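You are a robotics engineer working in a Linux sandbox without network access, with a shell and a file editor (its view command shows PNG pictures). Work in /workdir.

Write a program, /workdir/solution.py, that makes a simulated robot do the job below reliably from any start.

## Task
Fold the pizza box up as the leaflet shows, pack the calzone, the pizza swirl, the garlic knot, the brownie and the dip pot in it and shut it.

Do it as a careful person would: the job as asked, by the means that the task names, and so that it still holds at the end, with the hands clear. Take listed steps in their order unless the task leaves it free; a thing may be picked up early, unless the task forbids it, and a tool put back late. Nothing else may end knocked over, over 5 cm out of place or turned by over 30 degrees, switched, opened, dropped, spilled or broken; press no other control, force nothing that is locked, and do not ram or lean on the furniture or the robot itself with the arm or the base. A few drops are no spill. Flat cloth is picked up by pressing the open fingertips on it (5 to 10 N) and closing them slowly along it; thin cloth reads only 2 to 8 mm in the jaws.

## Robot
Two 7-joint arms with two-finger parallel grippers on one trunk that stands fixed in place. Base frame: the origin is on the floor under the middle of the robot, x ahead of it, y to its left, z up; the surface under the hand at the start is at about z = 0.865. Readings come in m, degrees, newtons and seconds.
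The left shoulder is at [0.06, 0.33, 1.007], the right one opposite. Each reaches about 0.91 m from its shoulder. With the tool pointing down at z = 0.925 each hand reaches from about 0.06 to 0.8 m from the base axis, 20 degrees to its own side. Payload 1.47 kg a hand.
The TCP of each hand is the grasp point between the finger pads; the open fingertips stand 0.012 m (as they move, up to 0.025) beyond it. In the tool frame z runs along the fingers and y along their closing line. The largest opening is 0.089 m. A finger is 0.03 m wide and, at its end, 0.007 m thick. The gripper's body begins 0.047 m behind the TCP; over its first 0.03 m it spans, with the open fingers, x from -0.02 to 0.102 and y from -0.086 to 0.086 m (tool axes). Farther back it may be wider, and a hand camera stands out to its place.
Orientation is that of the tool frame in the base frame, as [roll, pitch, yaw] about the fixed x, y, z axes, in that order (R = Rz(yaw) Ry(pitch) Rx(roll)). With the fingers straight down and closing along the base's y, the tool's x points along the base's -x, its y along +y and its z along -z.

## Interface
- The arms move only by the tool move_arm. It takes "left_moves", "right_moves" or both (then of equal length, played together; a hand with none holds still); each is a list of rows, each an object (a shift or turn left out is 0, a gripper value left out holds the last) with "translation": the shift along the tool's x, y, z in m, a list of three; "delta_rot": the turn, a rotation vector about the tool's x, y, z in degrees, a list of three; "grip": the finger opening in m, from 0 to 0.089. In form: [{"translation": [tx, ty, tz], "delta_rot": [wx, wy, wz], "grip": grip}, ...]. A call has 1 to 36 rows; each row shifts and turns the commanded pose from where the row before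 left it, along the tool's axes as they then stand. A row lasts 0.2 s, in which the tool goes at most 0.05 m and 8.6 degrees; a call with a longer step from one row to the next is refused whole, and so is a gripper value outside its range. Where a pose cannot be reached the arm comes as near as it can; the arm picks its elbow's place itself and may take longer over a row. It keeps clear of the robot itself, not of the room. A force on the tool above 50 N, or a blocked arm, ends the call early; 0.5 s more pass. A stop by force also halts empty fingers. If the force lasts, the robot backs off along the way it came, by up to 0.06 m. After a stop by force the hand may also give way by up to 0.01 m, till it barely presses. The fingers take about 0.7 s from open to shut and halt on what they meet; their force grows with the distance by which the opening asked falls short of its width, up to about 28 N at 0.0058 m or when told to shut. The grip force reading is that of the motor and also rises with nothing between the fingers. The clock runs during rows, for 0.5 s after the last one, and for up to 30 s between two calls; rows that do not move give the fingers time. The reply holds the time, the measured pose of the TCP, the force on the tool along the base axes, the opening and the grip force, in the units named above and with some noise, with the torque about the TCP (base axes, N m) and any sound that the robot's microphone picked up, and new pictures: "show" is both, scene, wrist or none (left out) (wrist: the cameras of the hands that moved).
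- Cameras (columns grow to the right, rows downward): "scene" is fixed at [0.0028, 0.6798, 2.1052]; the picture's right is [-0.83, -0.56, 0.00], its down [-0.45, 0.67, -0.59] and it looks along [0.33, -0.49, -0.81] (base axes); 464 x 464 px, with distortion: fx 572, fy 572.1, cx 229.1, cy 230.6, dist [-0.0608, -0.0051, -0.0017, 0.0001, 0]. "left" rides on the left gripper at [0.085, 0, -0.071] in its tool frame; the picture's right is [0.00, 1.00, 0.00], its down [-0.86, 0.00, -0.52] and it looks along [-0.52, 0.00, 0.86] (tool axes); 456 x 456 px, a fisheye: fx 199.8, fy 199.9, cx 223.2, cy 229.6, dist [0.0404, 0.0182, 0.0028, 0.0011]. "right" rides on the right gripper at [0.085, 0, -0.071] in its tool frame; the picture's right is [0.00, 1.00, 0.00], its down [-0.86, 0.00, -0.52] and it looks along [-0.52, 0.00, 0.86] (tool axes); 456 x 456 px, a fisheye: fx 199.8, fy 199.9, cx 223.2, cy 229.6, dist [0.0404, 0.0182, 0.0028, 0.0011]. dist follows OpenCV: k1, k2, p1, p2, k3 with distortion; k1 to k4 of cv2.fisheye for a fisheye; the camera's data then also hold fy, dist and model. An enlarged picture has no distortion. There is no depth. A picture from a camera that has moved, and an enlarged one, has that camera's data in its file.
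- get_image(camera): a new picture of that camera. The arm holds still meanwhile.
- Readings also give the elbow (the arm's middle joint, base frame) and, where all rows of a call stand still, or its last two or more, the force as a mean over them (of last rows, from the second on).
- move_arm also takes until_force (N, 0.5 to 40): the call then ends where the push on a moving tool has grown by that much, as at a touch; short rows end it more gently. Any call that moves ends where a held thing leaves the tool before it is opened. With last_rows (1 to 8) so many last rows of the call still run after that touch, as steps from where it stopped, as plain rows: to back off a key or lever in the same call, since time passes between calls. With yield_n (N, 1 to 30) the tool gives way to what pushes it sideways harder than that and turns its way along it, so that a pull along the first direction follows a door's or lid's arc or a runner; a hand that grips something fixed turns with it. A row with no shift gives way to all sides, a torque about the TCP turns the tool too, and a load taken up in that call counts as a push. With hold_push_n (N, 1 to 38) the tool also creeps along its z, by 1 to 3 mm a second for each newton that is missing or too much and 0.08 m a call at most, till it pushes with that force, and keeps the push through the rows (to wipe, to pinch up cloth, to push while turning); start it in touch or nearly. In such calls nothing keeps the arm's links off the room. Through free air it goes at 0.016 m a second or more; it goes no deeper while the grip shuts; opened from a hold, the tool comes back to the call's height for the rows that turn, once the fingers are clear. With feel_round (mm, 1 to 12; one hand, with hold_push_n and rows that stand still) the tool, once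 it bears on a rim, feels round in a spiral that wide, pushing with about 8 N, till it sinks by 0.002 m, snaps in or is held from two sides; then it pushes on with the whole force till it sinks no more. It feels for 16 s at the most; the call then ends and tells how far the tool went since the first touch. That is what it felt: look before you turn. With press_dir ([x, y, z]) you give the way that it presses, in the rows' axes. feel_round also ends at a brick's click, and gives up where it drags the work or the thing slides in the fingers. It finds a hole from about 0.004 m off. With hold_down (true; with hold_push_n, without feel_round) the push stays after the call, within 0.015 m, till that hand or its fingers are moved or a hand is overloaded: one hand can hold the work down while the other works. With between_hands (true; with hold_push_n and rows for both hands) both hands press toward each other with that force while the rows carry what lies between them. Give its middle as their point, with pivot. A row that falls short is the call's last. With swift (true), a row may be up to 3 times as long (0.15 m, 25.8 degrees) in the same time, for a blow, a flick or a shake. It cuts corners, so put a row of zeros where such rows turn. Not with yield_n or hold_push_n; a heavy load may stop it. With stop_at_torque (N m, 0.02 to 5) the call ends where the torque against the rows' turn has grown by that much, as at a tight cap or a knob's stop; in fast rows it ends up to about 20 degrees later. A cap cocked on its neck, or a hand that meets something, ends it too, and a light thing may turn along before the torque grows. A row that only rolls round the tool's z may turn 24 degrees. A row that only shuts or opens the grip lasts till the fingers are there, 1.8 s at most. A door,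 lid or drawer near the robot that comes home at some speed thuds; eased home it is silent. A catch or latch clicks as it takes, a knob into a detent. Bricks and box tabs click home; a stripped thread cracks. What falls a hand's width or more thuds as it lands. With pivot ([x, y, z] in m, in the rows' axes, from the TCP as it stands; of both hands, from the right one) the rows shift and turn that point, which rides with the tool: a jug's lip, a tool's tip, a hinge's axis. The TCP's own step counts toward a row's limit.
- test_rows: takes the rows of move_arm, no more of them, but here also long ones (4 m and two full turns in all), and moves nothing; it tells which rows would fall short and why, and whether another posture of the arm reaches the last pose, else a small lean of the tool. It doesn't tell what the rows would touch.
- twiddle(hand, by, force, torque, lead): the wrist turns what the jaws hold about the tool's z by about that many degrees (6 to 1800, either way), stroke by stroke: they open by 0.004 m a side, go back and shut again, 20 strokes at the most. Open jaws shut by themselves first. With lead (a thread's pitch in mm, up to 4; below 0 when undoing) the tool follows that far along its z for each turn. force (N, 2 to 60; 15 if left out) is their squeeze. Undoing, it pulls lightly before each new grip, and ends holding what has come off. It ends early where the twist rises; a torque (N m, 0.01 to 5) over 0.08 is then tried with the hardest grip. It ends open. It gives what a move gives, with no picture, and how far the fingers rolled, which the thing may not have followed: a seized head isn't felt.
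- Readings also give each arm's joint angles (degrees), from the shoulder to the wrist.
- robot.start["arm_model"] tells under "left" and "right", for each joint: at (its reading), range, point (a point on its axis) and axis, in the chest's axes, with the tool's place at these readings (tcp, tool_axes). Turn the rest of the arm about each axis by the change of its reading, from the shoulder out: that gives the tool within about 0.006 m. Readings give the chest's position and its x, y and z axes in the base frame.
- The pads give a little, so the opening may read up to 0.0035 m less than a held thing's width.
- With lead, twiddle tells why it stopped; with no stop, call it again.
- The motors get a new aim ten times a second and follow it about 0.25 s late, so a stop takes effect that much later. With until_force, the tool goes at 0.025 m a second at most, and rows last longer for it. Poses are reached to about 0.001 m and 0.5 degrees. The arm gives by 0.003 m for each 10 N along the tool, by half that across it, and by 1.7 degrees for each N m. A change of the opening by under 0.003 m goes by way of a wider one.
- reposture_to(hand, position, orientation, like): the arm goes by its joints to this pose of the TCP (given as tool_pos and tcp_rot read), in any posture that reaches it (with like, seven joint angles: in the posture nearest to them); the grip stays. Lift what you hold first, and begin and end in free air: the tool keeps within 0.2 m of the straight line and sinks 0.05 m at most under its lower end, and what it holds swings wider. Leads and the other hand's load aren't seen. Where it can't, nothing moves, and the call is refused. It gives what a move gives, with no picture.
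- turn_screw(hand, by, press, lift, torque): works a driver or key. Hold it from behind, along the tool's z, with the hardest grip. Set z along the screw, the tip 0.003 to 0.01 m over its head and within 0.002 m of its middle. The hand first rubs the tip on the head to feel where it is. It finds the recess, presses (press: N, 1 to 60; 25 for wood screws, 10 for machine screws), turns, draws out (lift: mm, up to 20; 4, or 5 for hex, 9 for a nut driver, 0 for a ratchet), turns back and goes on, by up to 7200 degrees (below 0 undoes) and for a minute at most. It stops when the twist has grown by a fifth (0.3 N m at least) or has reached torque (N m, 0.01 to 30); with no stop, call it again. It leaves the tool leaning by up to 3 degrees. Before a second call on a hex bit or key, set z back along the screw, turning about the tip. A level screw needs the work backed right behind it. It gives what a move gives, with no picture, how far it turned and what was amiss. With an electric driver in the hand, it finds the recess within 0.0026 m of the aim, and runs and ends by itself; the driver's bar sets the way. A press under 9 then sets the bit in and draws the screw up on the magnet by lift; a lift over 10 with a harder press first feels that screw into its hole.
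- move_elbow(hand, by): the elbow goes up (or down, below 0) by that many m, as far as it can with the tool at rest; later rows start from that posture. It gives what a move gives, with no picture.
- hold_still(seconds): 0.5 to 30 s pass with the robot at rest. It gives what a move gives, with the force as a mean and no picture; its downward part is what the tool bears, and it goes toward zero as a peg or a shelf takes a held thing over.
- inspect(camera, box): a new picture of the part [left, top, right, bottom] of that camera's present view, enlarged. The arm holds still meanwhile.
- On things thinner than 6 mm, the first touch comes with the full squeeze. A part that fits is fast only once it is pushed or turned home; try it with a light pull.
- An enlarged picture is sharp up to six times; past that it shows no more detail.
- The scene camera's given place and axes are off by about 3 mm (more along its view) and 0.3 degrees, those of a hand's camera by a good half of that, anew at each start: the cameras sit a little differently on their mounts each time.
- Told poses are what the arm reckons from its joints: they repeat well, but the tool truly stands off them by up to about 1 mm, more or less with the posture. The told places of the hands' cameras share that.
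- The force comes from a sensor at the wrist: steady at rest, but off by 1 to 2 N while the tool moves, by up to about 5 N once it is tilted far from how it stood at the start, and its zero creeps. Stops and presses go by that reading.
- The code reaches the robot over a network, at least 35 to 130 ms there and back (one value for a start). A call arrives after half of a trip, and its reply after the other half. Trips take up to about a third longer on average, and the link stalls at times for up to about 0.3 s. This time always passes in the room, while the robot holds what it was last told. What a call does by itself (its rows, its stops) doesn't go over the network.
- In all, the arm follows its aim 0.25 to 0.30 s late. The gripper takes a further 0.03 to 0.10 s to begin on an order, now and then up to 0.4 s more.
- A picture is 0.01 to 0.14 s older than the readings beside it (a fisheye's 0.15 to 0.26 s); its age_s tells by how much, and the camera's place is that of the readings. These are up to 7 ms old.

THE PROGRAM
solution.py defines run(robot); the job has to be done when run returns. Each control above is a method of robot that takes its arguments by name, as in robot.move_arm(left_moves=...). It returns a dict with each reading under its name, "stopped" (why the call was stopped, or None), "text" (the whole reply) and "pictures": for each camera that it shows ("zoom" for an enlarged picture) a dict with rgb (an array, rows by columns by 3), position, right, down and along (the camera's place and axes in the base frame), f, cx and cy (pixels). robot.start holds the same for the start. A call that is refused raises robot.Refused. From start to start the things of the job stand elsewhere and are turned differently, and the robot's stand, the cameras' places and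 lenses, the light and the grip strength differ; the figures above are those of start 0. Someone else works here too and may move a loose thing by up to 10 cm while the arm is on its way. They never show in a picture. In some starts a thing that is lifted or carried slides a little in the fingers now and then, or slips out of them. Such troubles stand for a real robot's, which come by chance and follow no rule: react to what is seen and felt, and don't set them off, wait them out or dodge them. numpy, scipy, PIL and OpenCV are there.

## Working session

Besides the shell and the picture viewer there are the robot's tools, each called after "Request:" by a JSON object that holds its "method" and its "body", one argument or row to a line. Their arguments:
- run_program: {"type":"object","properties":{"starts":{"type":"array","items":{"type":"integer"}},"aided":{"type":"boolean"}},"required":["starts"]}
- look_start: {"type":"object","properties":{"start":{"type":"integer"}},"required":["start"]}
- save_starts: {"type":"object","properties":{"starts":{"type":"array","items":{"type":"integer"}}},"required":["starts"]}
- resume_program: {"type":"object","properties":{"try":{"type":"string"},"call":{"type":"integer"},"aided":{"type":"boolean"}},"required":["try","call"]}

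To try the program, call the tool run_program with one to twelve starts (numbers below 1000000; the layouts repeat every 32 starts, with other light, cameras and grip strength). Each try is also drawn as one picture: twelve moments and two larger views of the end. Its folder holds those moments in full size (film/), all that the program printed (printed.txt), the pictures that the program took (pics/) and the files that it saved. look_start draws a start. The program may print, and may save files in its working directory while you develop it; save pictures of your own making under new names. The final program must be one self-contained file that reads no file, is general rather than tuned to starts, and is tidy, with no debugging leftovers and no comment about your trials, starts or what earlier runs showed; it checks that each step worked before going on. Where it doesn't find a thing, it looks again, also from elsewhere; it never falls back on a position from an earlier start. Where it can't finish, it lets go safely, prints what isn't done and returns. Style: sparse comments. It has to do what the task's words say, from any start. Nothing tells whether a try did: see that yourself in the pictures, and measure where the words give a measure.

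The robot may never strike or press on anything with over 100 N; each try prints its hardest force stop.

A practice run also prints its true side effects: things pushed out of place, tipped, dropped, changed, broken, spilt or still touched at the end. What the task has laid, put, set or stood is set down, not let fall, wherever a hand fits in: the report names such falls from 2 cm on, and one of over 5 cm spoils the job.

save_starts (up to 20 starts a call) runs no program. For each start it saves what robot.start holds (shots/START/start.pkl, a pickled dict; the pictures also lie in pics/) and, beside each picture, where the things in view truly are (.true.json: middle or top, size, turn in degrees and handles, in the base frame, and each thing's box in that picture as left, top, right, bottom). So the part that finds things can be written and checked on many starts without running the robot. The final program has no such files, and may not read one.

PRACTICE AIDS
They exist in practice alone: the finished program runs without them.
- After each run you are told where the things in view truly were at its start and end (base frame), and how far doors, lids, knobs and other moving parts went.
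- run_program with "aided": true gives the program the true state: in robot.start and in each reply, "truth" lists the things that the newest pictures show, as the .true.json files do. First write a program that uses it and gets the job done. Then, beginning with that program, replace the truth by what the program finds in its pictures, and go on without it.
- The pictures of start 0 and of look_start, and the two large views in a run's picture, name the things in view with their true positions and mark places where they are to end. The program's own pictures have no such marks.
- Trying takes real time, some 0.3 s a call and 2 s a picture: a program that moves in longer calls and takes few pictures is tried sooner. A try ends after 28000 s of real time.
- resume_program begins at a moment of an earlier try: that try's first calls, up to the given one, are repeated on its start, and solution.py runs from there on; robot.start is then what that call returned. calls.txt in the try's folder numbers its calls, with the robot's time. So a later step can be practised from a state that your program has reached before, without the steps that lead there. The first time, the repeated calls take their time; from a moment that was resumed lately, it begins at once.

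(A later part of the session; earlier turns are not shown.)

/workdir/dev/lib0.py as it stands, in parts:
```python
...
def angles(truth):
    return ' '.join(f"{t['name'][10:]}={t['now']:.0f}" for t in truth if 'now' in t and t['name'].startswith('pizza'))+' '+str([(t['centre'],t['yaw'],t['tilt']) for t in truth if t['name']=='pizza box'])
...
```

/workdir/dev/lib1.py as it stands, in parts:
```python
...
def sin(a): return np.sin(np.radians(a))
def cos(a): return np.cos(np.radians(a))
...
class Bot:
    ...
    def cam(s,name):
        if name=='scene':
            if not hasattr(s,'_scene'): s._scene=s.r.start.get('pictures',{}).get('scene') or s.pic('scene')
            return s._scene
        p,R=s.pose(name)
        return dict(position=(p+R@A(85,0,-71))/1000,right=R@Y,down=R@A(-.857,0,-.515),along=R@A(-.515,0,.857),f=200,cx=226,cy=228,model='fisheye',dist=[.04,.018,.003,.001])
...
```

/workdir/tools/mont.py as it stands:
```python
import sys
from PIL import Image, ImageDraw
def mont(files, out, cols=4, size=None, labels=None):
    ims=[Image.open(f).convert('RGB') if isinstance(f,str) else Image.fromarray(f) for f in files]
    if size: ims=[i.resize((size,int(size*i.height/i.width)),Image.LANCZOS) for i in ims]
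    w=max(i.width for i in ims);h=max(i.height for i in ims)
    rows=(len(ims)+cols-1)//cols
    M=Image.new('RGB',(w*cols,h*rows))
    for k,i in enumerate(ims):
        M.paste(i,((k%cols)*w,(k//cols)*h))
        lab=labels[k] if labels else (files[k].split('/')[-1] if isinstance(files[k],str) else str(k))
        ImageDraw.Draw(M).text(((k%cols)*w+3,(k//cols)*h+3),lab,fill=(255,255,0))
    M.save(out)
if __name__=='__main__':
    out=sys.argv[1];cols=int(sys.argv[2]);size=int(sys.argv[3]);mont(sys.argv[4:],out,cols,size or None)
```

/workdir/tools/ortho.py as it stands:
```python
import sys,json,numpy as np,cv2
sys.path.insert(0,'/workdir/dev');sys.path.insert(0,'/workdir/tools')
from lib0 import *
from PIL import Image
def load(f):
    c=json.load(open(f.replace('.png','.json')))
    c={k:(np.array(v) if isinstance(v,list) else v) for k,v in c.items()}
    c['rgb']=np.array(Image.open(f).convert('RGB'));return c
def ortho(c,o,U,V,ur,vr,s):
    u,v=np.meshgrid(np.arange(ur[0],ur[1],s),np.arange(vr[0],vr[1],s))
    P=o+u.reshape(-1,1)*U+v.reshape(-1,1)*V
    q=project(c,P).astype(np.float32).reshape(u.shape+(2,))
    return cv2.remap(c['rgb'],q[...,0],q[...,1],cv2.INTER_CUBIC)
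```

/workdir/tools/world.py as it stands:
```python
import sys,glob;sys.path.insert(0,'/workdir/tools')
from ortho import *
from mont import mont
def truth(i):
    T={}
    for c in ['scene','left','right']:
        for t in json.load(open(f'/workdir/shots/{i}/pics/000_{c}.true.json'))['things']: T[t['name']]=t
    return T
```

View /workdir/view/a.png

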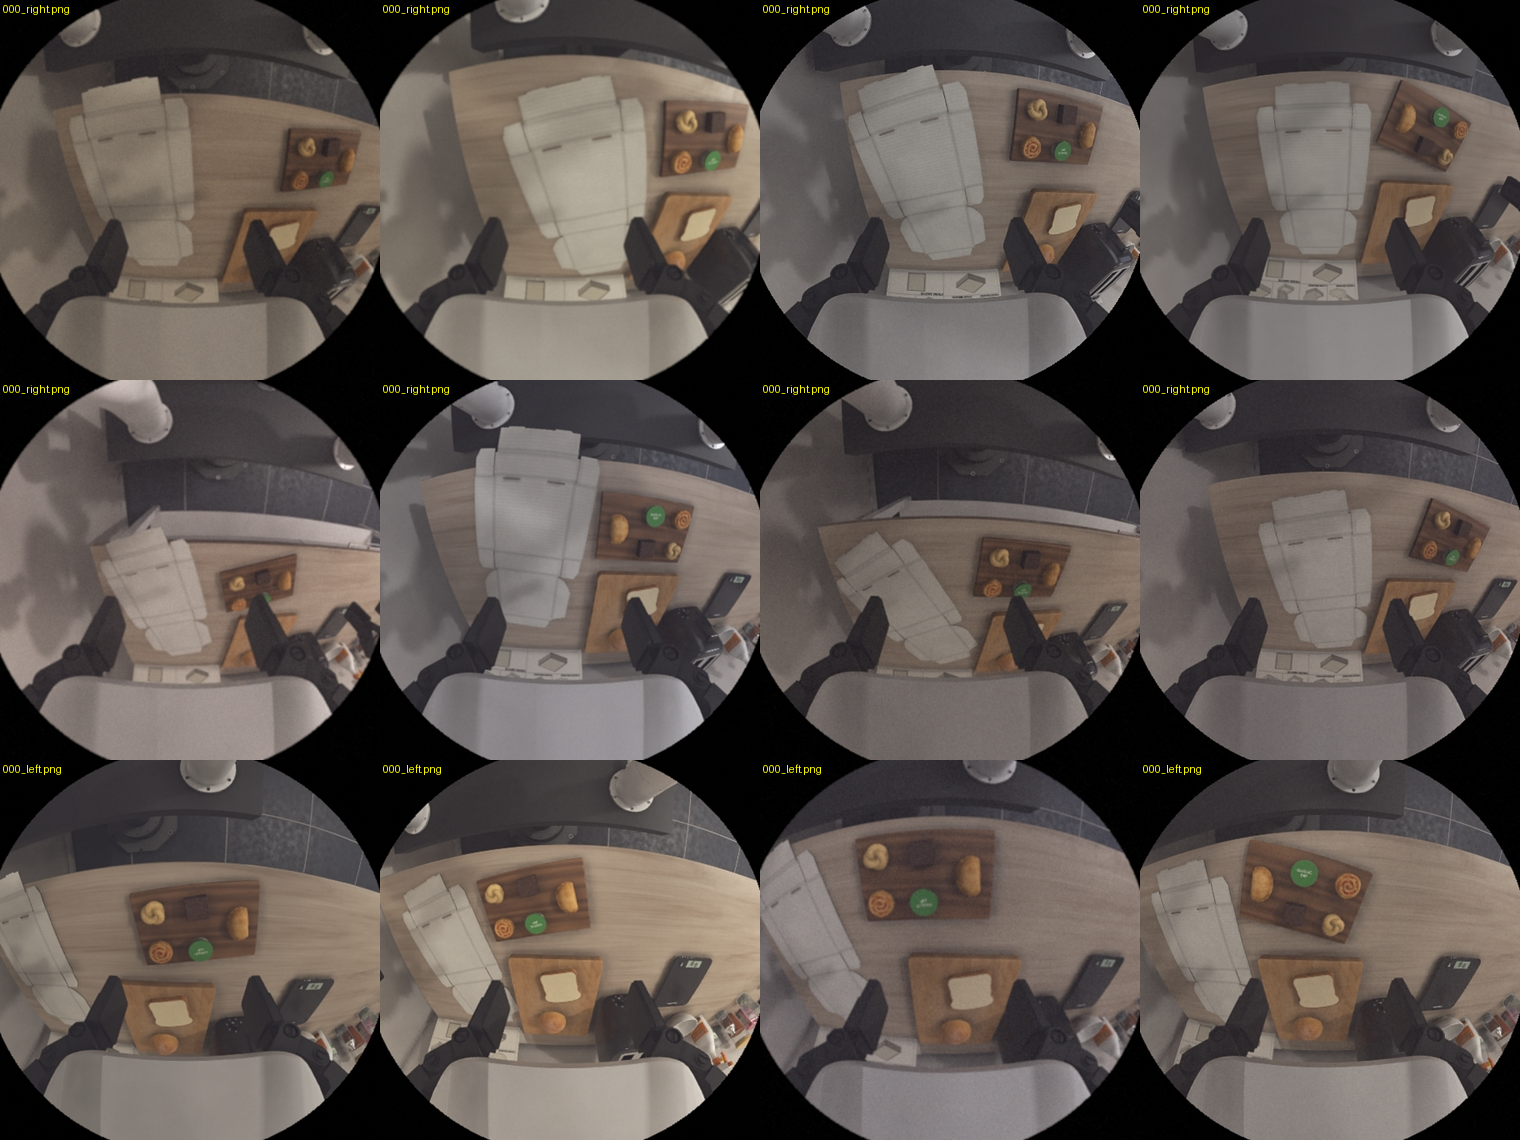

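```bash
cd /workdir; cat dev/lib0.py | sed -n '/def project/,/^def /p' | head -30; python3 - <<'E'
import sys;sys.path.insert(0,'tools')
from world import *
import pickle
ims=[];
print([truth(i)['pizza box']['foot_top_z'][0] for i in range(32)])
s=pickle.load(open('shots/3/start.pkl','rb')); print(s.keys()); print({k:v for k,v in s['pictures']['right'].items() if k!='rgb'}); print(s['text'][:1500])
for i in (2,7,8,12,15,20,25,27,28,30,31,16):
    s=pickle.load(open(f'shots/{i}/start.pkl','rb'))
    c=s['pictures']['right']; c={k:(np.array(v) if isinstance(v,list) else v) for k,v in c.items()}
    o=ortho(c,np.array([0,0,.867]),np.array([0,-1.,0]),np.array([-1.,0,0]),(-.3,.65),(-1.05,-.1),.0025)
    ims.append(o)
mont(ims,'view/a.png',4,380,[str(i) for i in (2,7,8,12,15,20,25,27,28,30,31,16)])
E
```

```text
def project(c,P):
    P=np.atleast_2d(P)-c['position']
    x,y,z=P@c['right'],P@c['down'],P@c['along']
    if c.get('model')=='fisheye':
        r=np.hypot(x,y)+1e-12; t=np.arctan2(r,z); k=c['dist']
        s=t*(1+k[0]*t**2+k[1]*t**4+k[2]*t**6+k[3]*t**8)/r; u,v=x*s,y*s
    else:
        u,v=x/z,y/z
        if 'dist' in c:
            k1,k2,p1,p2,k3=c['dist']; q=u*u+v*v; s=1+k1*q+k2*q*q+k3*q**3
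            u,v=u*s+2*p1*u*v+p2*(q+2*u*u), v*s+p1*(q+2*v*v)+2*p2*u*v
    return np.column_stack([c['f']*u+c['cx'],c.get('fy',c['f'])*v+c['cy']])
def boxframe(truth):
[0.865, 0.865, 0.865, 0.865, 0.865, 0.865, 0.865, 0.865, 0.865, 0.865, 0.865, 0.865, 0.865, 0.865, 0.865, 0.865, 0.865, 0.865, 0.865, 0.865, 0.865, 0.865, 0.865, 0.865, 0.865, 0.865, 0.865, 0.865, 0.865, 0.865, 0.865, 0.865]
dict_keys(['stopped', 'text', 'time_s', 'left_tool_pos', 'left_tcp_rot', 'left_force', 'left_moment', 'left_finger_gap', 'left_finger_force', 'left_joint angles', 'left_elbow', 'right_tool_pos', 'right_tcp_rot', 'right_force', 'right_moment', 'right_finger_gap', 'right_finger_force', 'right_joint angles', 'right_elbow', 'chest position', 'chest axes', 'pictures', 'arm_model'])
{'position': array([ 0.2655, -0.1745,  1.2417]), 'right': array([0.0018, 1.    , 0.0004]), 'down': array([ 0.8558, -0.0018,  0.5172]), 'along': array([ 0.5172, -0.0006, -0.8558]), 'f': 199.8, 'cx': 223.2, 'cy': 229.6, 'fy': 199.9, 'dist': array([0.0404, 0.0182, 0.0028, 0.0011]), 'model': 'fisheye', 'age_s': 0.236}
time_s: 0.0
left_tool_pos: [0.3826, 0.0822, 1.1656]
left_tcp_rot: [180.0, 0.0, 180.0]
left_force: [0.0, 0.0, 0.0]
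left_moment: [0.0, 0.0, 0.0]
left_finger_gap: 0.0888
left_finger_force: 0.0
left_joint angles: [36.3, -10.8, 1.0, 95.7, 0.2, 95.1, -142.7]
left_elbow: [0.057, 0.331, 1.305]
right_tool_pos: [0.3505, -0.1745, 1.1707]
right_tcp_rot: [180.0, 0.0, 179.9]
right_force: [0.0, 0.0, 0.0]
right_moment: [0.0, 0.0, 0.0]
right_finger_gap: 0.0888
right_finger_force: 0.0
right_joint angles: [69.8, -29.6, -27.4, 106.7, -13.3, 99.8, -136.7]
right_elbow: [0.046, -0.4361, 1.2851]
chest position: [0.0001, -0.0001, 1.0069]
chest axes: [[1.0, -0.0002, 0.0], [0.0002, 1.0, 0.0], [0.0, 0.0, 1.0]]
```

View /workdir/view/a.png

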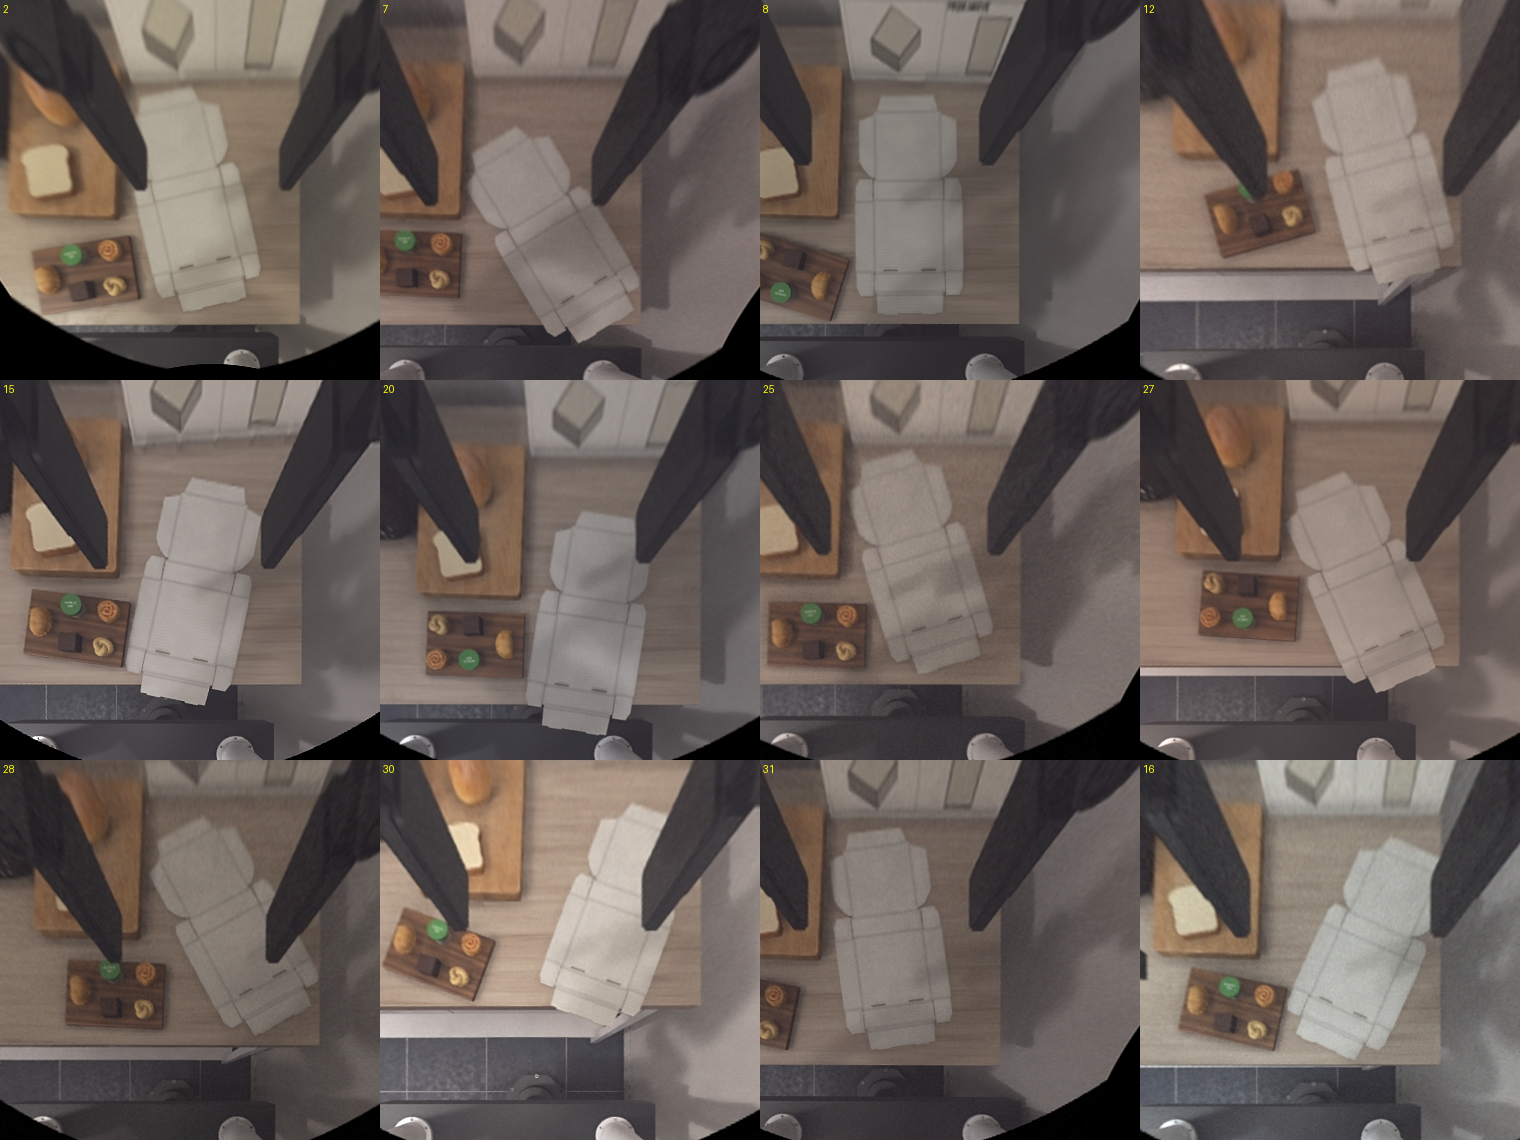

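```bash
cd /workdir; python3 - <<'E'
import sys;sys.path.insert(0,'tools')
from world import *
import pickle
# high-res outline check + colour stats
for i in range(0,32,2):
    s=pickle.load(open(f'shots/{i}/start.pkl','rb')); c=s['pictures']['right']; b=truth(i)['pizza box']
    a=np.radians((b['yaw']+180)%180-90); U=np.array([np.cos(a),np.sin(a),0]); V=np.array([-np.sin(a),np.cos(a),0]); o=np.array([*b['centre'][:2],.868])
    card=ortho(c,o,U,V,(-.06,.06),(-.06,.06),.004).reshape(-1,3).astype(float)
    wood=ortho(c,o,U,V,(.02,.1),(-.17,-.145),.004).reshape(-1,3).astype(float)
    f=lambda p:(np.median(np.log(p[:,0]/p[:,2])).round(2),np.median(np.log(p[:,1]**2/p[:,2]/p[:,0])/2).round(2),np.median(p.mean(1)).round(),np.log(p[:,0]/p[:,2]).std().round(3))
    print(i,[float(x) for x in f(card)],[float(x) for x in f(wood)])
E
ls runs/00[1-3]*/pics | head -40
```

```text
0 [0.22, 0.02, 119.0, 0.011] [0.33, -0.0, 82.0, 0.019]
2 [0.14, 0.03, 168.0, 0.007] [0.29, 0.01, 108.0, 0.01]
4 [0.15, -0.0, 189.0, 0.01] [0.31, -0.02, 124.0, 0.017]
6 [-0.05, -0.01, 129.0, 0.007] [0.03, -0.04, 74.0, 0.074]
8 [0.08, 0.0, 134.0, 0.005] [0.2, -0.02, 91.0, 0.01]
10 [0.18, 0.0, 144.0, 0.011] [0.28, -0.01, 98.0, 0.017]
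12 [0.15, -0.01, 152.0, 0.009] [0.21, -0.05, 73.0, 0.07]
14 [0.16, -0.0, 155.0, 0.012] [0.28, -0.01, 117.0, 0.016]
16 [0.02, 0.02, 180.0, 0.01] [0.17, 0.0, 119.0, 0.014]
18 [0.07, -0.01, 128.0, 0.009] [0.18, -0.03, 87.0, 0.018]
20 [0.04, -0.01, 143.0, 0.007] [0.18, -0.03, 97.0, 0.011]
22 [0.15, 0.01, 149.0, 0.007] [0.27, -0.01, 101.0, 0.012]
24 [0.05, -0.0, 123.0, 0.008] [0.0, -0.06, 52.0, 0.052]
26 [0.15, -0.01, 125.0, 0.006] [0.27, -0.02, 82.0, 0.01]
28 [0.14, -0.0, 119.0, 0.026] [0.05, -0.08, 43.0, 0.032]
30 [0.12, 0.0, 182.0, 0.011] [0.26, -0.01, 123.0, 0.011]
000_left.json
000_left.png
000_right.json
000_right.png
000_scene.json
000_scene.png
001_zoom.json
001_zoom.png
002_zoom.json
002_zoom.png
003_zoom.json
003_zoom.png
004_zoom.json
004_zoom.png
005_zoom.json
005_zoom.png
006_zoom.json
006_zoom.png
007_zoom.json
007_zoom.png
008_zoom.json
008_zoom.png
009_zoom.json
009_zoom.png
```

```bash
cd /workdir; python3 tools/mont.py view/a.png 4 380 $(ls runs/028_start0/pics/*zoom.png runs/029_start0/pics/*zoom.png runs/030_start0/pics/*zoom.png runs/033_start0/pics/*zoom.png runs/037_start0/pics/*zoom.png| tail -16); ls runs/028_start0/pics runs/028_start0
```

```text
runs/028_start0:
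calls.txt
film
film.png
pics
printed.txt
solution.py

runs/028_start0/pics:
000_left.json
000_left.png
000_right.json
000_right.png
000_scene.json
000_scene.png
045_zoom.json
045_zoom.png
069_zoom.json
069_zoom.png
079_zoom.json
079_zoom.png
085_zoom.json
085_zoom.png
093_zoom.json
093_zoom.png
097_zoom.json
097_zoom.png
098_zoom.json
098_zoom.png
```

View /workdir/view/a.png

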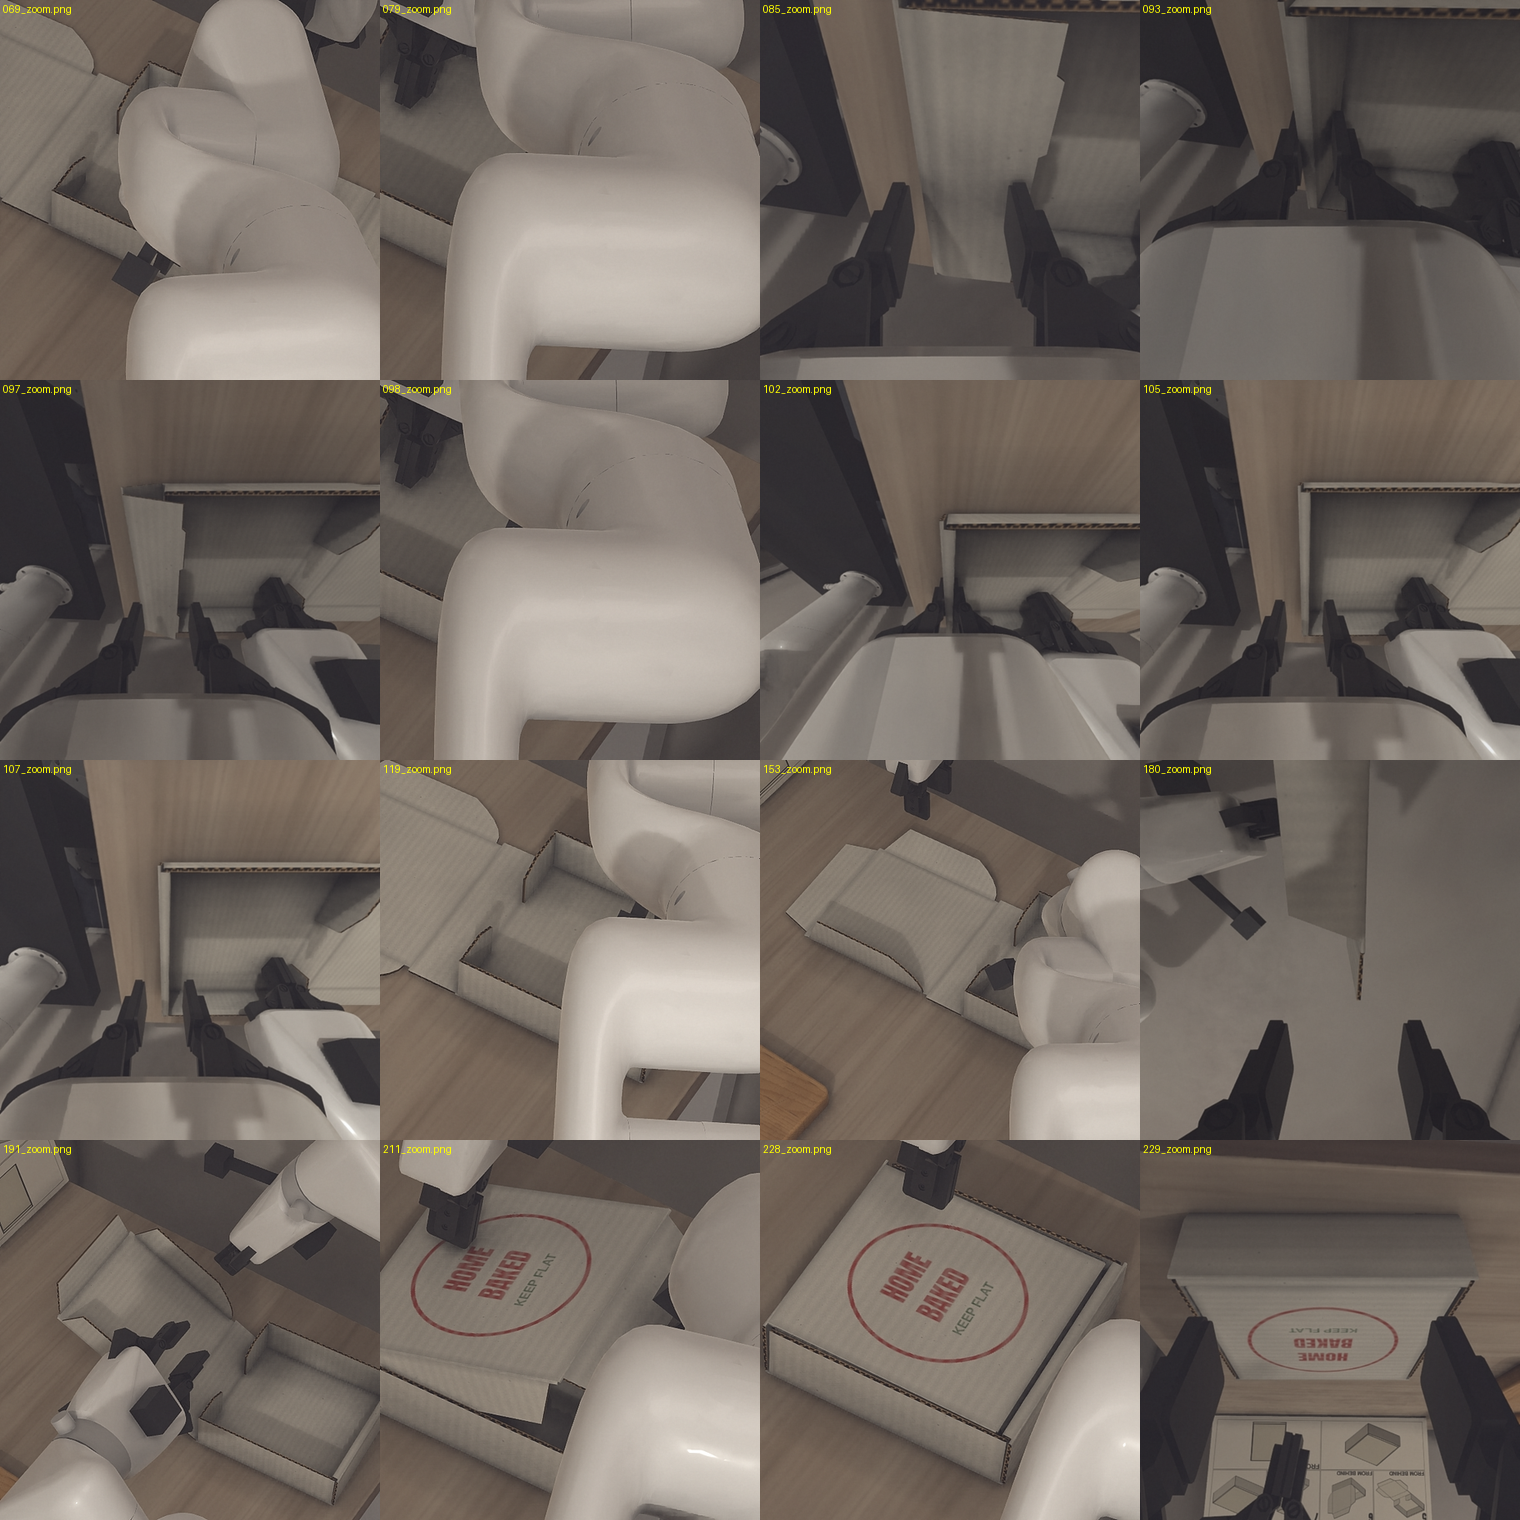

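```bash
cd /workdir; mkdir -p src; cat > src/a_base.py <<'E'
"""Fold a flat pizza box, pack it and shut it.

Lengths are in mm and angles in degrees. The box frame has its origin on the table under the
middle of the box's floor, X toward the lid, Y to the left and Z up.
"""
import cv2
import numpy as np
from scipy.spatial.transform import Rotation

LEFT, RIGHT = 1, -1
ARM = {LEFT: 'left', RIGHT: 'right'}
TABLE = 865.0
X, Y, Z = np.eye(3)


class Failed(Exception):
    pass


def vec(*v):
    return np.array(v, float)


def unit(v):
    return np.asarray(v, float) / (np.linalg.norm(v, axis=-1, keepdims=True) + 1e-12)


def sin(a):
    return np.sin(np.radians(a))


def cos(a):
    return np.cos(np.radians(a))


def rot(axis, angle):
    return Rotation.from_rotvec(unit(axis) * np.radians(angle)).as_matrix()


def to_world(pose, points):
    """Points of a frame that lies on the table at pose (x, y, yaw), in the base frame."""
    return np.asarray(points, float) @ rot(Z, pose[2]).T + vec(pose[0], pose[1], TABLE)


def to_local(pose, points):
    return (np.asarray(points, float) - vec(pose[0], pose[1], TABLE)) @ rot(Z, pose[2])

E
cat > src/b_model.py <<'E'

# ---------------------------------------------------------------- the box's shape

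def blank():
    """name: (parent, a point of the hinge, direction away from it, outline that begins and ends at the hinge)."""
    def across(x0, x1, y0, y1):
        return [(x0, y0), (x1, y1), (x1, -y1), (x0, -y0)]

    panels = {
        'floor': (None, (0, 0), (1, 0), across(-91.6, 91.6, 86.5, 86.5)),
        'front': ('floor', (-91.6, 0), (-1, 0), across(-91.6, -139.6, 87.5, 87.5)),
        'rim': ('front', (-139.6, 0), (-1, 0), across(-139.6, -146.5, 83, 83)),
        'inner': ('rim', (-146.5, 0), (-1, 0), across(-146.5, -192.5, 83, 83)),
        'back': ('floor', (91.6, 0), (1, 0), across(91.6, 140.3, 86.5, 86.5)),
        'lid': ('back', (140.3, 0), (1, 0), across(140.3, 312, 82.2, 82.2)),
        'flap': ('lid', (312, 0), (1, 0), across(312, 352, 77, 65.5)),
    }
    for s, side in ARM.items():
        def mirrored(*points):
            return [(x, s * y) for x, y in points]

        panels[f'{side} side'] = ('floor', (0, s * 86.5), (0, s), mirrored(
            (-88.2, 86.5), (-88.2, 134.5), (88.2, 134.5), (88.2, 86.5)))
        panels[f'{side} front ear'] = (f'{side} side', (-88.2, 0), (-1, 0), mirrored(
            (-88.2, 88.5), (-147.5, 88.5), (-147.5, 122), (-128, 132.5), (-88.2, 132.5)))
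        panels[f'{side} back ear'] = (f'{side} side', (88.2, 0), (1, 0), mirrored(
            (88.2, 88.5), (143.5, 88.5), (143.5, 122), (125, 132.5), (88.2, 132.5)))
        panels[f'{side} wing'] = ('lid', (0, s * 82.2), (0, s), mirrored(
            (146, 82.2), (152, 100), (168, 115), (192, 122), (291, 122), (305, 82.2)))
    return panels


PANELS = blank()
HINGED_SIDES = {'floor': (0, 1, 2), 'front': (1,), 'rim': (1,), 'back': (1,), 'lid': (0, 1, 2),
                'left side': (0, 2), 'right side': (0, 2)}


def fold(angles):
    """Each panel's rotation and shift from the flat blank into the box frame."""
    placed = {}
    for name, (parent, hinge, away, _) in PANELS.items():
        R0, t0 = placed.get(parent, (np.eye(3), np.zeros(3)))
        R, p = rot(np.cross(vec(*away, 0), Z), angles.get(name, 0)), vec(*hinge, 1.5)
        placed[name] = R0 @ R, R0 @ (p - R @ p) + t0
    return placed


def flat_pieces(name, length=26):
    """A panel's cut edges as short pieces: their five points, outward normal, and the face they lie on."""
    outline = np.array(PANELS[name][3], float)
    pieces = []
    for i, (a, b) in enumerate(zip(outline, outline[1:])):
        if i in HINGED_SIDES.get(name, ()) or np.linalg.norm(b - a) < 10:
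            continue
        out = unit([(b - a)[1], -(b - a)[0]])
        out *= np.sign(out @ (a - outline.mean(0)))
        n = int(np.ceil(np.linalg.norm(b - a) / length))
        for k in range(n):
            line = a + (b - a) * ((k + np.linspace(.1, .9, 5)) / n)[:, None]
            pieces += [(np.c_[line, [1.5 + 1.5 * face] * 5], vec(*out, 0), face) for face in (1, -1)]
    return pieces


PIECES = {name: [np.array(column) for column in zip(*flat_pieces(name))] for name in PANELS if flat_pieces(name)}


def covered(placed, eye, points, own=None):
    """Which points a panel hides from the eye."""
    hidden = np.zeros(len(points), bool)
    for name, (R, t) in placed.items():
        if name == own:
            continue
        a, b = (eye - t) @ R - vec(0, 0, 1.5), (points - t) @ R - vec(0, 0, 1.5)
        share = a[2] / (a[2] - b[:, 2] + 1e-9)
        hit = a[:2] + share[:, None] * (b[:, :2] - a[:2])
        corners = np.array(PANELS[name][3], float)
        along, rel = np.roll(corners, -1, 0) - corners, hit[:, None] - corners
        turn = along[:, 0] * rel[..., 1] - along[:, 1] * rel[..., 0]
        hidden |= (share > 0) & (share < 1) & ((turn > 0).all(1) | (turn < 0).all(1))
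    return hidden


def visible_edges(angles, eye, names=None):
    """The edge pieces that an eye in the box frame sees, and their outward normals."""
    placed, points, normals = fold(angles), [], []
    for name, (line, out, face) in PIECES.items():
        if names and name not in names:
            continue
        R, t = placed[name]
        line, out = line @ R.T + t, out @ R.T
        sight = unit(eye - line[:, 2])
        seen = (face * (sight @ R[:, 2]) > 0) | ((sight * out).sum(1) > .1)
        seen &= ~covered(placed, eye, line[:, 2], name)
        points.append(line[seen])
        normals.append(out[seen])
    return np.concatenate(points), np.concatenate(normals)

E
cat > src/c_vision.py <<'E'

# ---------------------------------------------------------------- pictures

class View:
    """A picture, its camera, and the hands that may stand in the way."""

    def __init__(self, picture, hands=()):
        self.cam, self.hands, self.blurs = picture, hands, {}
        self.eye = vec(*picture['position']) * 1000
        self.axes = np.array([picture[k] for k in ('right', 'down', 'along')], float)
        self.rgb = np.asarray(picture['rgb'], np.float32)
        r, g, b = np.log(self.rgb + 8).transpose(2, 0, 1)
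        self.tones = np.dstack([(r + g + b) / 3, 3 * (r - b), 3 * (g - (r + b) / 2)])

    def project(self, points):
        c = self.cam
        x, y, z = np.moveaxis((points - self.eye) @ self.axes.T, -1, 0)
        if c.get('model') == 'fisheye':
            r = np.hypot(x, y) + 1e-9
            t = np.arctan2(r, z)
            scale = t * np.polyval([*c['dist'][::-1], 1], t * t) / r
        else:
            scale = 1 / np.maximum(z, 1e-3)
        return np.stack([c['f'] * x * scale + c['cx'], c.get('fy', c['f']) * y * scale + c['cy']], -1)

    def pixels_per_mm(self, point):
        return self.cam['f'] / np.linalg.norm(point - self.eye)

    def sees(self, points):
        uv, (h, w) = self.project(points), self.rgb.shape[:2]
        free = (uv > 3).all(-1) & (uv < (w - 4, h - 4)).all(-1)
        if self.cam.get('model') == 'fisheye':
            free &= np.linalg.norm(uv - (self.cam['cx'], self.cam['cy']), axis=-1) < .49 * w
        for tcp, R, gap in self.hands:
            a, b = (self.eye - tcp) @ R, (points - tcp) @ R
            for low, high in hand_boxes(gap):
                if not ((a > low) & (a < high)).all():
                    t0, t1 = (low - a) / (b - a + 1e-9), (high - a) / (b - a + 1e-9)
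                    enter, leave = np.minimum(t0, t1).max(-1), np.maximum(t0, t1).min(-1)
                    free &= ~((enter < leave) & (leave > 0) & (enter < 1))
        return free

    def sample(self, image, uv):
        flat = uv.reshape(-1, 2).astype(np.float32)
        grid = np.resize(flat, (-(-len(flat) // 1024), 1024, 2))
        got = cv2.remap(image, grid, None, cv2.INTER_LINEAR, borderMode=cv2.BORDER_REPLICATE)
        return got.reshape(grid.shape[0] * 1024, -1)[:len(flat)].reshape(*uv.shape[:-1], -1)

    def blurred(self, sigma):
        key = round(sigma, 1)
        if key not in self.blurs:
            self.blurs[key] = cv2.GaussianBlur(self.tones, (0, 0), key)
        return self.blurs[key]

    def steps(self, pieces, reach):
        """The change of tone across edge pieces (..., 5, 3), taken reach mm to either side."""
        px = max(.7, reach * self.pixels_per_mm(pieces.reshape(-1, 3).mean(0)))
        uv, image = self.project(pieces), self.blurred(.6 * px)
        side = unit(uv[..., -1:, :] - uv[..., :1, :])[..., ::-1] * (px, -px)
        return (self.sample(image, uv + side) - self.sample(image, uv - side)).mean(-2)

    def plan(self, z, x0, x1, y0, y1, step):
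        """The tones of a level plane on a grid (rows along x), with the grid and what of it is seen."""
        gx, gy = np.meshgrid(np.arange(x0, x1, step), np.arange(y0, y1, step), indexing='ij')
        grid = np.dstack([gx, gy, np.full_like(gx, z)])
        return self.sample(self.tones, self.project(grid)), grid, self.sees(grid)


def hand_boxes(gap):
    """A hand's rough shape, as boxes in its tool frame."""
    inner, tip = gap / 2, fingertip(gap)
    boxes = [((-22, -56, -140), (35, 56, -47)), ((-58, -48, -330), (48, 48, -85)), ((70, -22, -110), (115, 22, -74))]
    for s in (1, -1):
        for y0, y1, z0, z1 in ((inner - 1, inner + 15, tip - 45, tip + 2), (inner, max(54, inner + 32), -50, tip - 42)):
            boxes.append(((-17, min(s * y0, s * y1), z0), (17, max(s * y0, s * y1), z1)))
    return np.array(boxes, float)


def fingertip(gap):
    """How far the fingertips stand beyond the TCP."""
    return np.sqrt(55 ** 2 - (gap / 2 - 9) ** 2) - 30


def strength(steps):
    size = np.linalg.norm(steps, axis=-1)
    return size ** 2 / (size ** 2 + .1 ** 2)


def pose_scores(views, angles, pose, trials, reach):
    total, count = np.zeros(len(trials)), 0
    for view in views:
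        pieces, _ = visible_edges(angles, to_local(pose, view.eye))
        pieces = pieces[view.sees(to_world(pose, pieces[:, 2]))]
        if reach > 3:
            pieces = pieces[:, ::4]
        for i in range(0, len(trials) * bool(len(pieces)), 2000):
            x, y, yaw = trials[i:i + 2000].T[..., None, None]
            px, py, pz = np.moveaxis(pieces, -1, 0)
            moved = np.stack([x + px * cos(yaw) - py * sin(yaw), y + px * sin(yaw) + py * cos(yaw),
                              TABLE + pz + 0 * x], -1)
            total[i:i + 2000] += strength(view.steps(moved, reach)).sum(1)
        count += len(pieces)
    return total / max(count, 1)


def fit_pose(views, angles, pose, span=12, turn=4):
    """The pose within span and turn of the given one whose edges match best, and how well they do."""
    step = min(span / 4, 8)
    while True:
        shifts, turns = np.arange(-span, span + .01, step), np.arange(-turn, turn + .01, min(step / 3, turn))
        trials = pose + np.stack(np.meshgrid(shifts, shifts, turns), -1).reshape(-1, 3)
        scores = pose_scores(views, angles, pose, trials, max(step, 1))
        pose = trials[scores.argmax()]
        if step < .5:
            return pose, scores.max()
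        span, turn, step = 1.5 * step, step / 2, step / 2

E
cat > tools/vt.py <<'E'
import sys,pickle,time,json,glob
sys.path.insert(0,'/workdir/tools')
from mont import mont
import numpy as np
np.set_printoptions(precision=2,suppress=True,linewidth=200)
for f in sorted(glob.glob('/workdir/src/[a-c]_*.py')): exec(compile(open(f).read(),f,'exec'))
def hands_of(r):
    return [(vec(*r[a+'_tool_pos'])*1000,Rotation.from_euler('xyz',r[a+'_tcp_rot'],degrees=True).as_matrix(),r[a+'_finger_gap']*1000) for a in ('left','right')]
def truth(i):
    T={}
    for c in ['scene','left','right']:
        for t in json.load(open(f'/workdir/shots/{i}/pics/000_{c}.true.json'))['things']: T[t['name']]=t
    return T
def tpose(b): return vec(b['centre'][0]*1000,b['centre'][1]*1000,(b['yaw']+180)%180-90)
def draw(view,angles,pose,k=2,col=(255,0,0),im=None):
    if im is None: im=cv2.resize(view.rgb.astype(np.uint8),None,fx=k,fy=k,interpolation=cv2.INTER_CUBIC)
    p,_=visible_edges(angles,to_local(pose,view.eye)); p=to_world(pose,p); ok=view.sees(p[:,2])
    for q,o in zip(view.project(p),ok):
        for u in q[::2]: cv2.circle(im,tuple(int(round(x)) for x in (u+.5)*k-.5),1,col if o else (0,0,255),-1)
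    return im
E
cat > /tmp/t1.py <<'E'
exec(open('/workdir/tools/vt.py').read())
ims=[]
for i in range(32):
    s=pickle.load(open(f'/workdir/shots/{i}/start.pkl','rb')); tp=tpose(truth(i)['pizza box'])
    V=[View(s['pictures'][a],hands_of(s)) for a in ('right','left')]
    t=time.time(); p,sc=fit_pose(V[:1],{},vec(480,-180,0),200,40); t=time.time()-t
    p2,sc2=fit_pose(V[1:],{},p)
    print(i,(p-tp),round(sc,2),'L',p2-tp,round(sc2,2),round(t,1))
    if i in(0,12,20,30): ims.append(draw(V[0],{},p))
mont(ims,'/workdir/view/a.png',2,760)
E
python3 /tmp/t1.py
```

```text
0 [ 1.25  0.   -0.42] 0.66 L [-4.   -1.12  0.21] 0.75 2.5
1 [-1.75 -1.25 -0.17] 0.76 L [-3.25 -0.5  -0.04] 0.74 2.7
2 [-2.    0.5   0.17] 0.6 L [ 2.12 -2.12 -0.33] 0.8 2.8
3 [-2. -2. -0.] 0.74 L [-2.75 -1.25  0.62] 0.67 3.2
4 [-0.25 -2.25 -0.25] 0.77 L [-2.12 -4.88  0.5 ] 0.68 2.9
5 [-1.    0.5  -0.08] 0.75 L [-0.25 -4.   -0.08] 0.67 2.3
6 [ 0.   -2.25 -0.  ] 0.55 L [-2.62 -2.62 -0.13] 0.75 3.3
7 [-0.5  -5.25  0.08] 0.7 L [-0.5  -0.38  0.58] 0.83 2.8
8 [ 0.5  -2.25 -0.25] 0.68 L [ 0.5  -3.   -0.13] 0.78 2.6
9 [-1.5 -2.  -0. ] 0.64 L [-0.75 -5.    0.62] 0.81 2.7
10 [-2.75 -1.75 -0.17] 0.65 L [-5.38  1.25  0.71] 0.68 3.0
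11 [-2.5   1.5  -0.33] 0.69 L [-1.38 -1.12 -0.58] 0.76 3.3
12 [ 74.75 336.    -2.  ] 0.52 L [ 83.   329.25  -3.13] 0.33 3.5
13 [-2.25  1.75  0.17] 0.74 L [ 1.5  -4.62  0.17] 0.78 3.4
14 [ 0.25 -2.25  0.42] 0.73 L [ 1.   -0.75  0.67] 0.77 3.4
15 [ 0.5  -2.25  0.08] 0.73 L [-3.62 -3.75  0.21] 0.78 3.3
16 [ 66.25 208.25   1.67] 0.4 L [ 77.88 204.12  -1.58] 0.34 3.7
17 [-0.25 -4.25  0.25] 0.7 L [ 0.5 -2.   0.5] 0.65 3.4
18 [-0.25 -0.75  0.17] 0.62 L [ 0.88 -3.38  0.04] 0.82 3.0
19 [-3.   -3.25 -0.17] 0.73 L [-0.38  0.12 -0.29] 0.81 3.0
20 [-0.5  -2.5   0.08] 0.71 L [-1.25 -2.88 -0.04] 0.86 3.3
21 [-1.    2.    0.08] 0.73 L [-0.25 -1.    0.46] 0.75 2.6
22 [-4.5  -0.25 -0.25] 0.56 L [-1.88  1.62 -0.63] 0.65 3.5
23 [-2.75 -1.   -0.08] 0.62 L [ 0.25 -3.25  0.79] 0.68 3.8
24 [-2. -3. -0.] 0.75 L [-0.12  0.75 -0.63] 0.82 2.7
25 [-1.   -1.5  -0.25] 0.63 L [-1.   -2.25 -0.  ] 0.67 2.6
26 [0.5  0.75 0.25] 0.61 L [-2.12  3.75 -0.25] 0.66 3.5
27 [-4.   -3.25  0.33] 0.73 L [-1.38 -3.25  0.46] 0.83 3.3
28 [ 35.75 327.75 -16.5 ] 0.46 L [ 35.   316.88 -17.88] 0.41 3.5
29 [-5.25 -1.75  0.17] 0.68 L [-6.75 -0.25  0.17] 0.68 3.1
30 [ 26.   274.25  30.75] 0.44 L [ 13.62 276.88  33.62] 0.41 3.1
31 [-2.   -5.75 -0.25] 0.71 L [2.12 1.38 0.37] 0.64 2.7
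```

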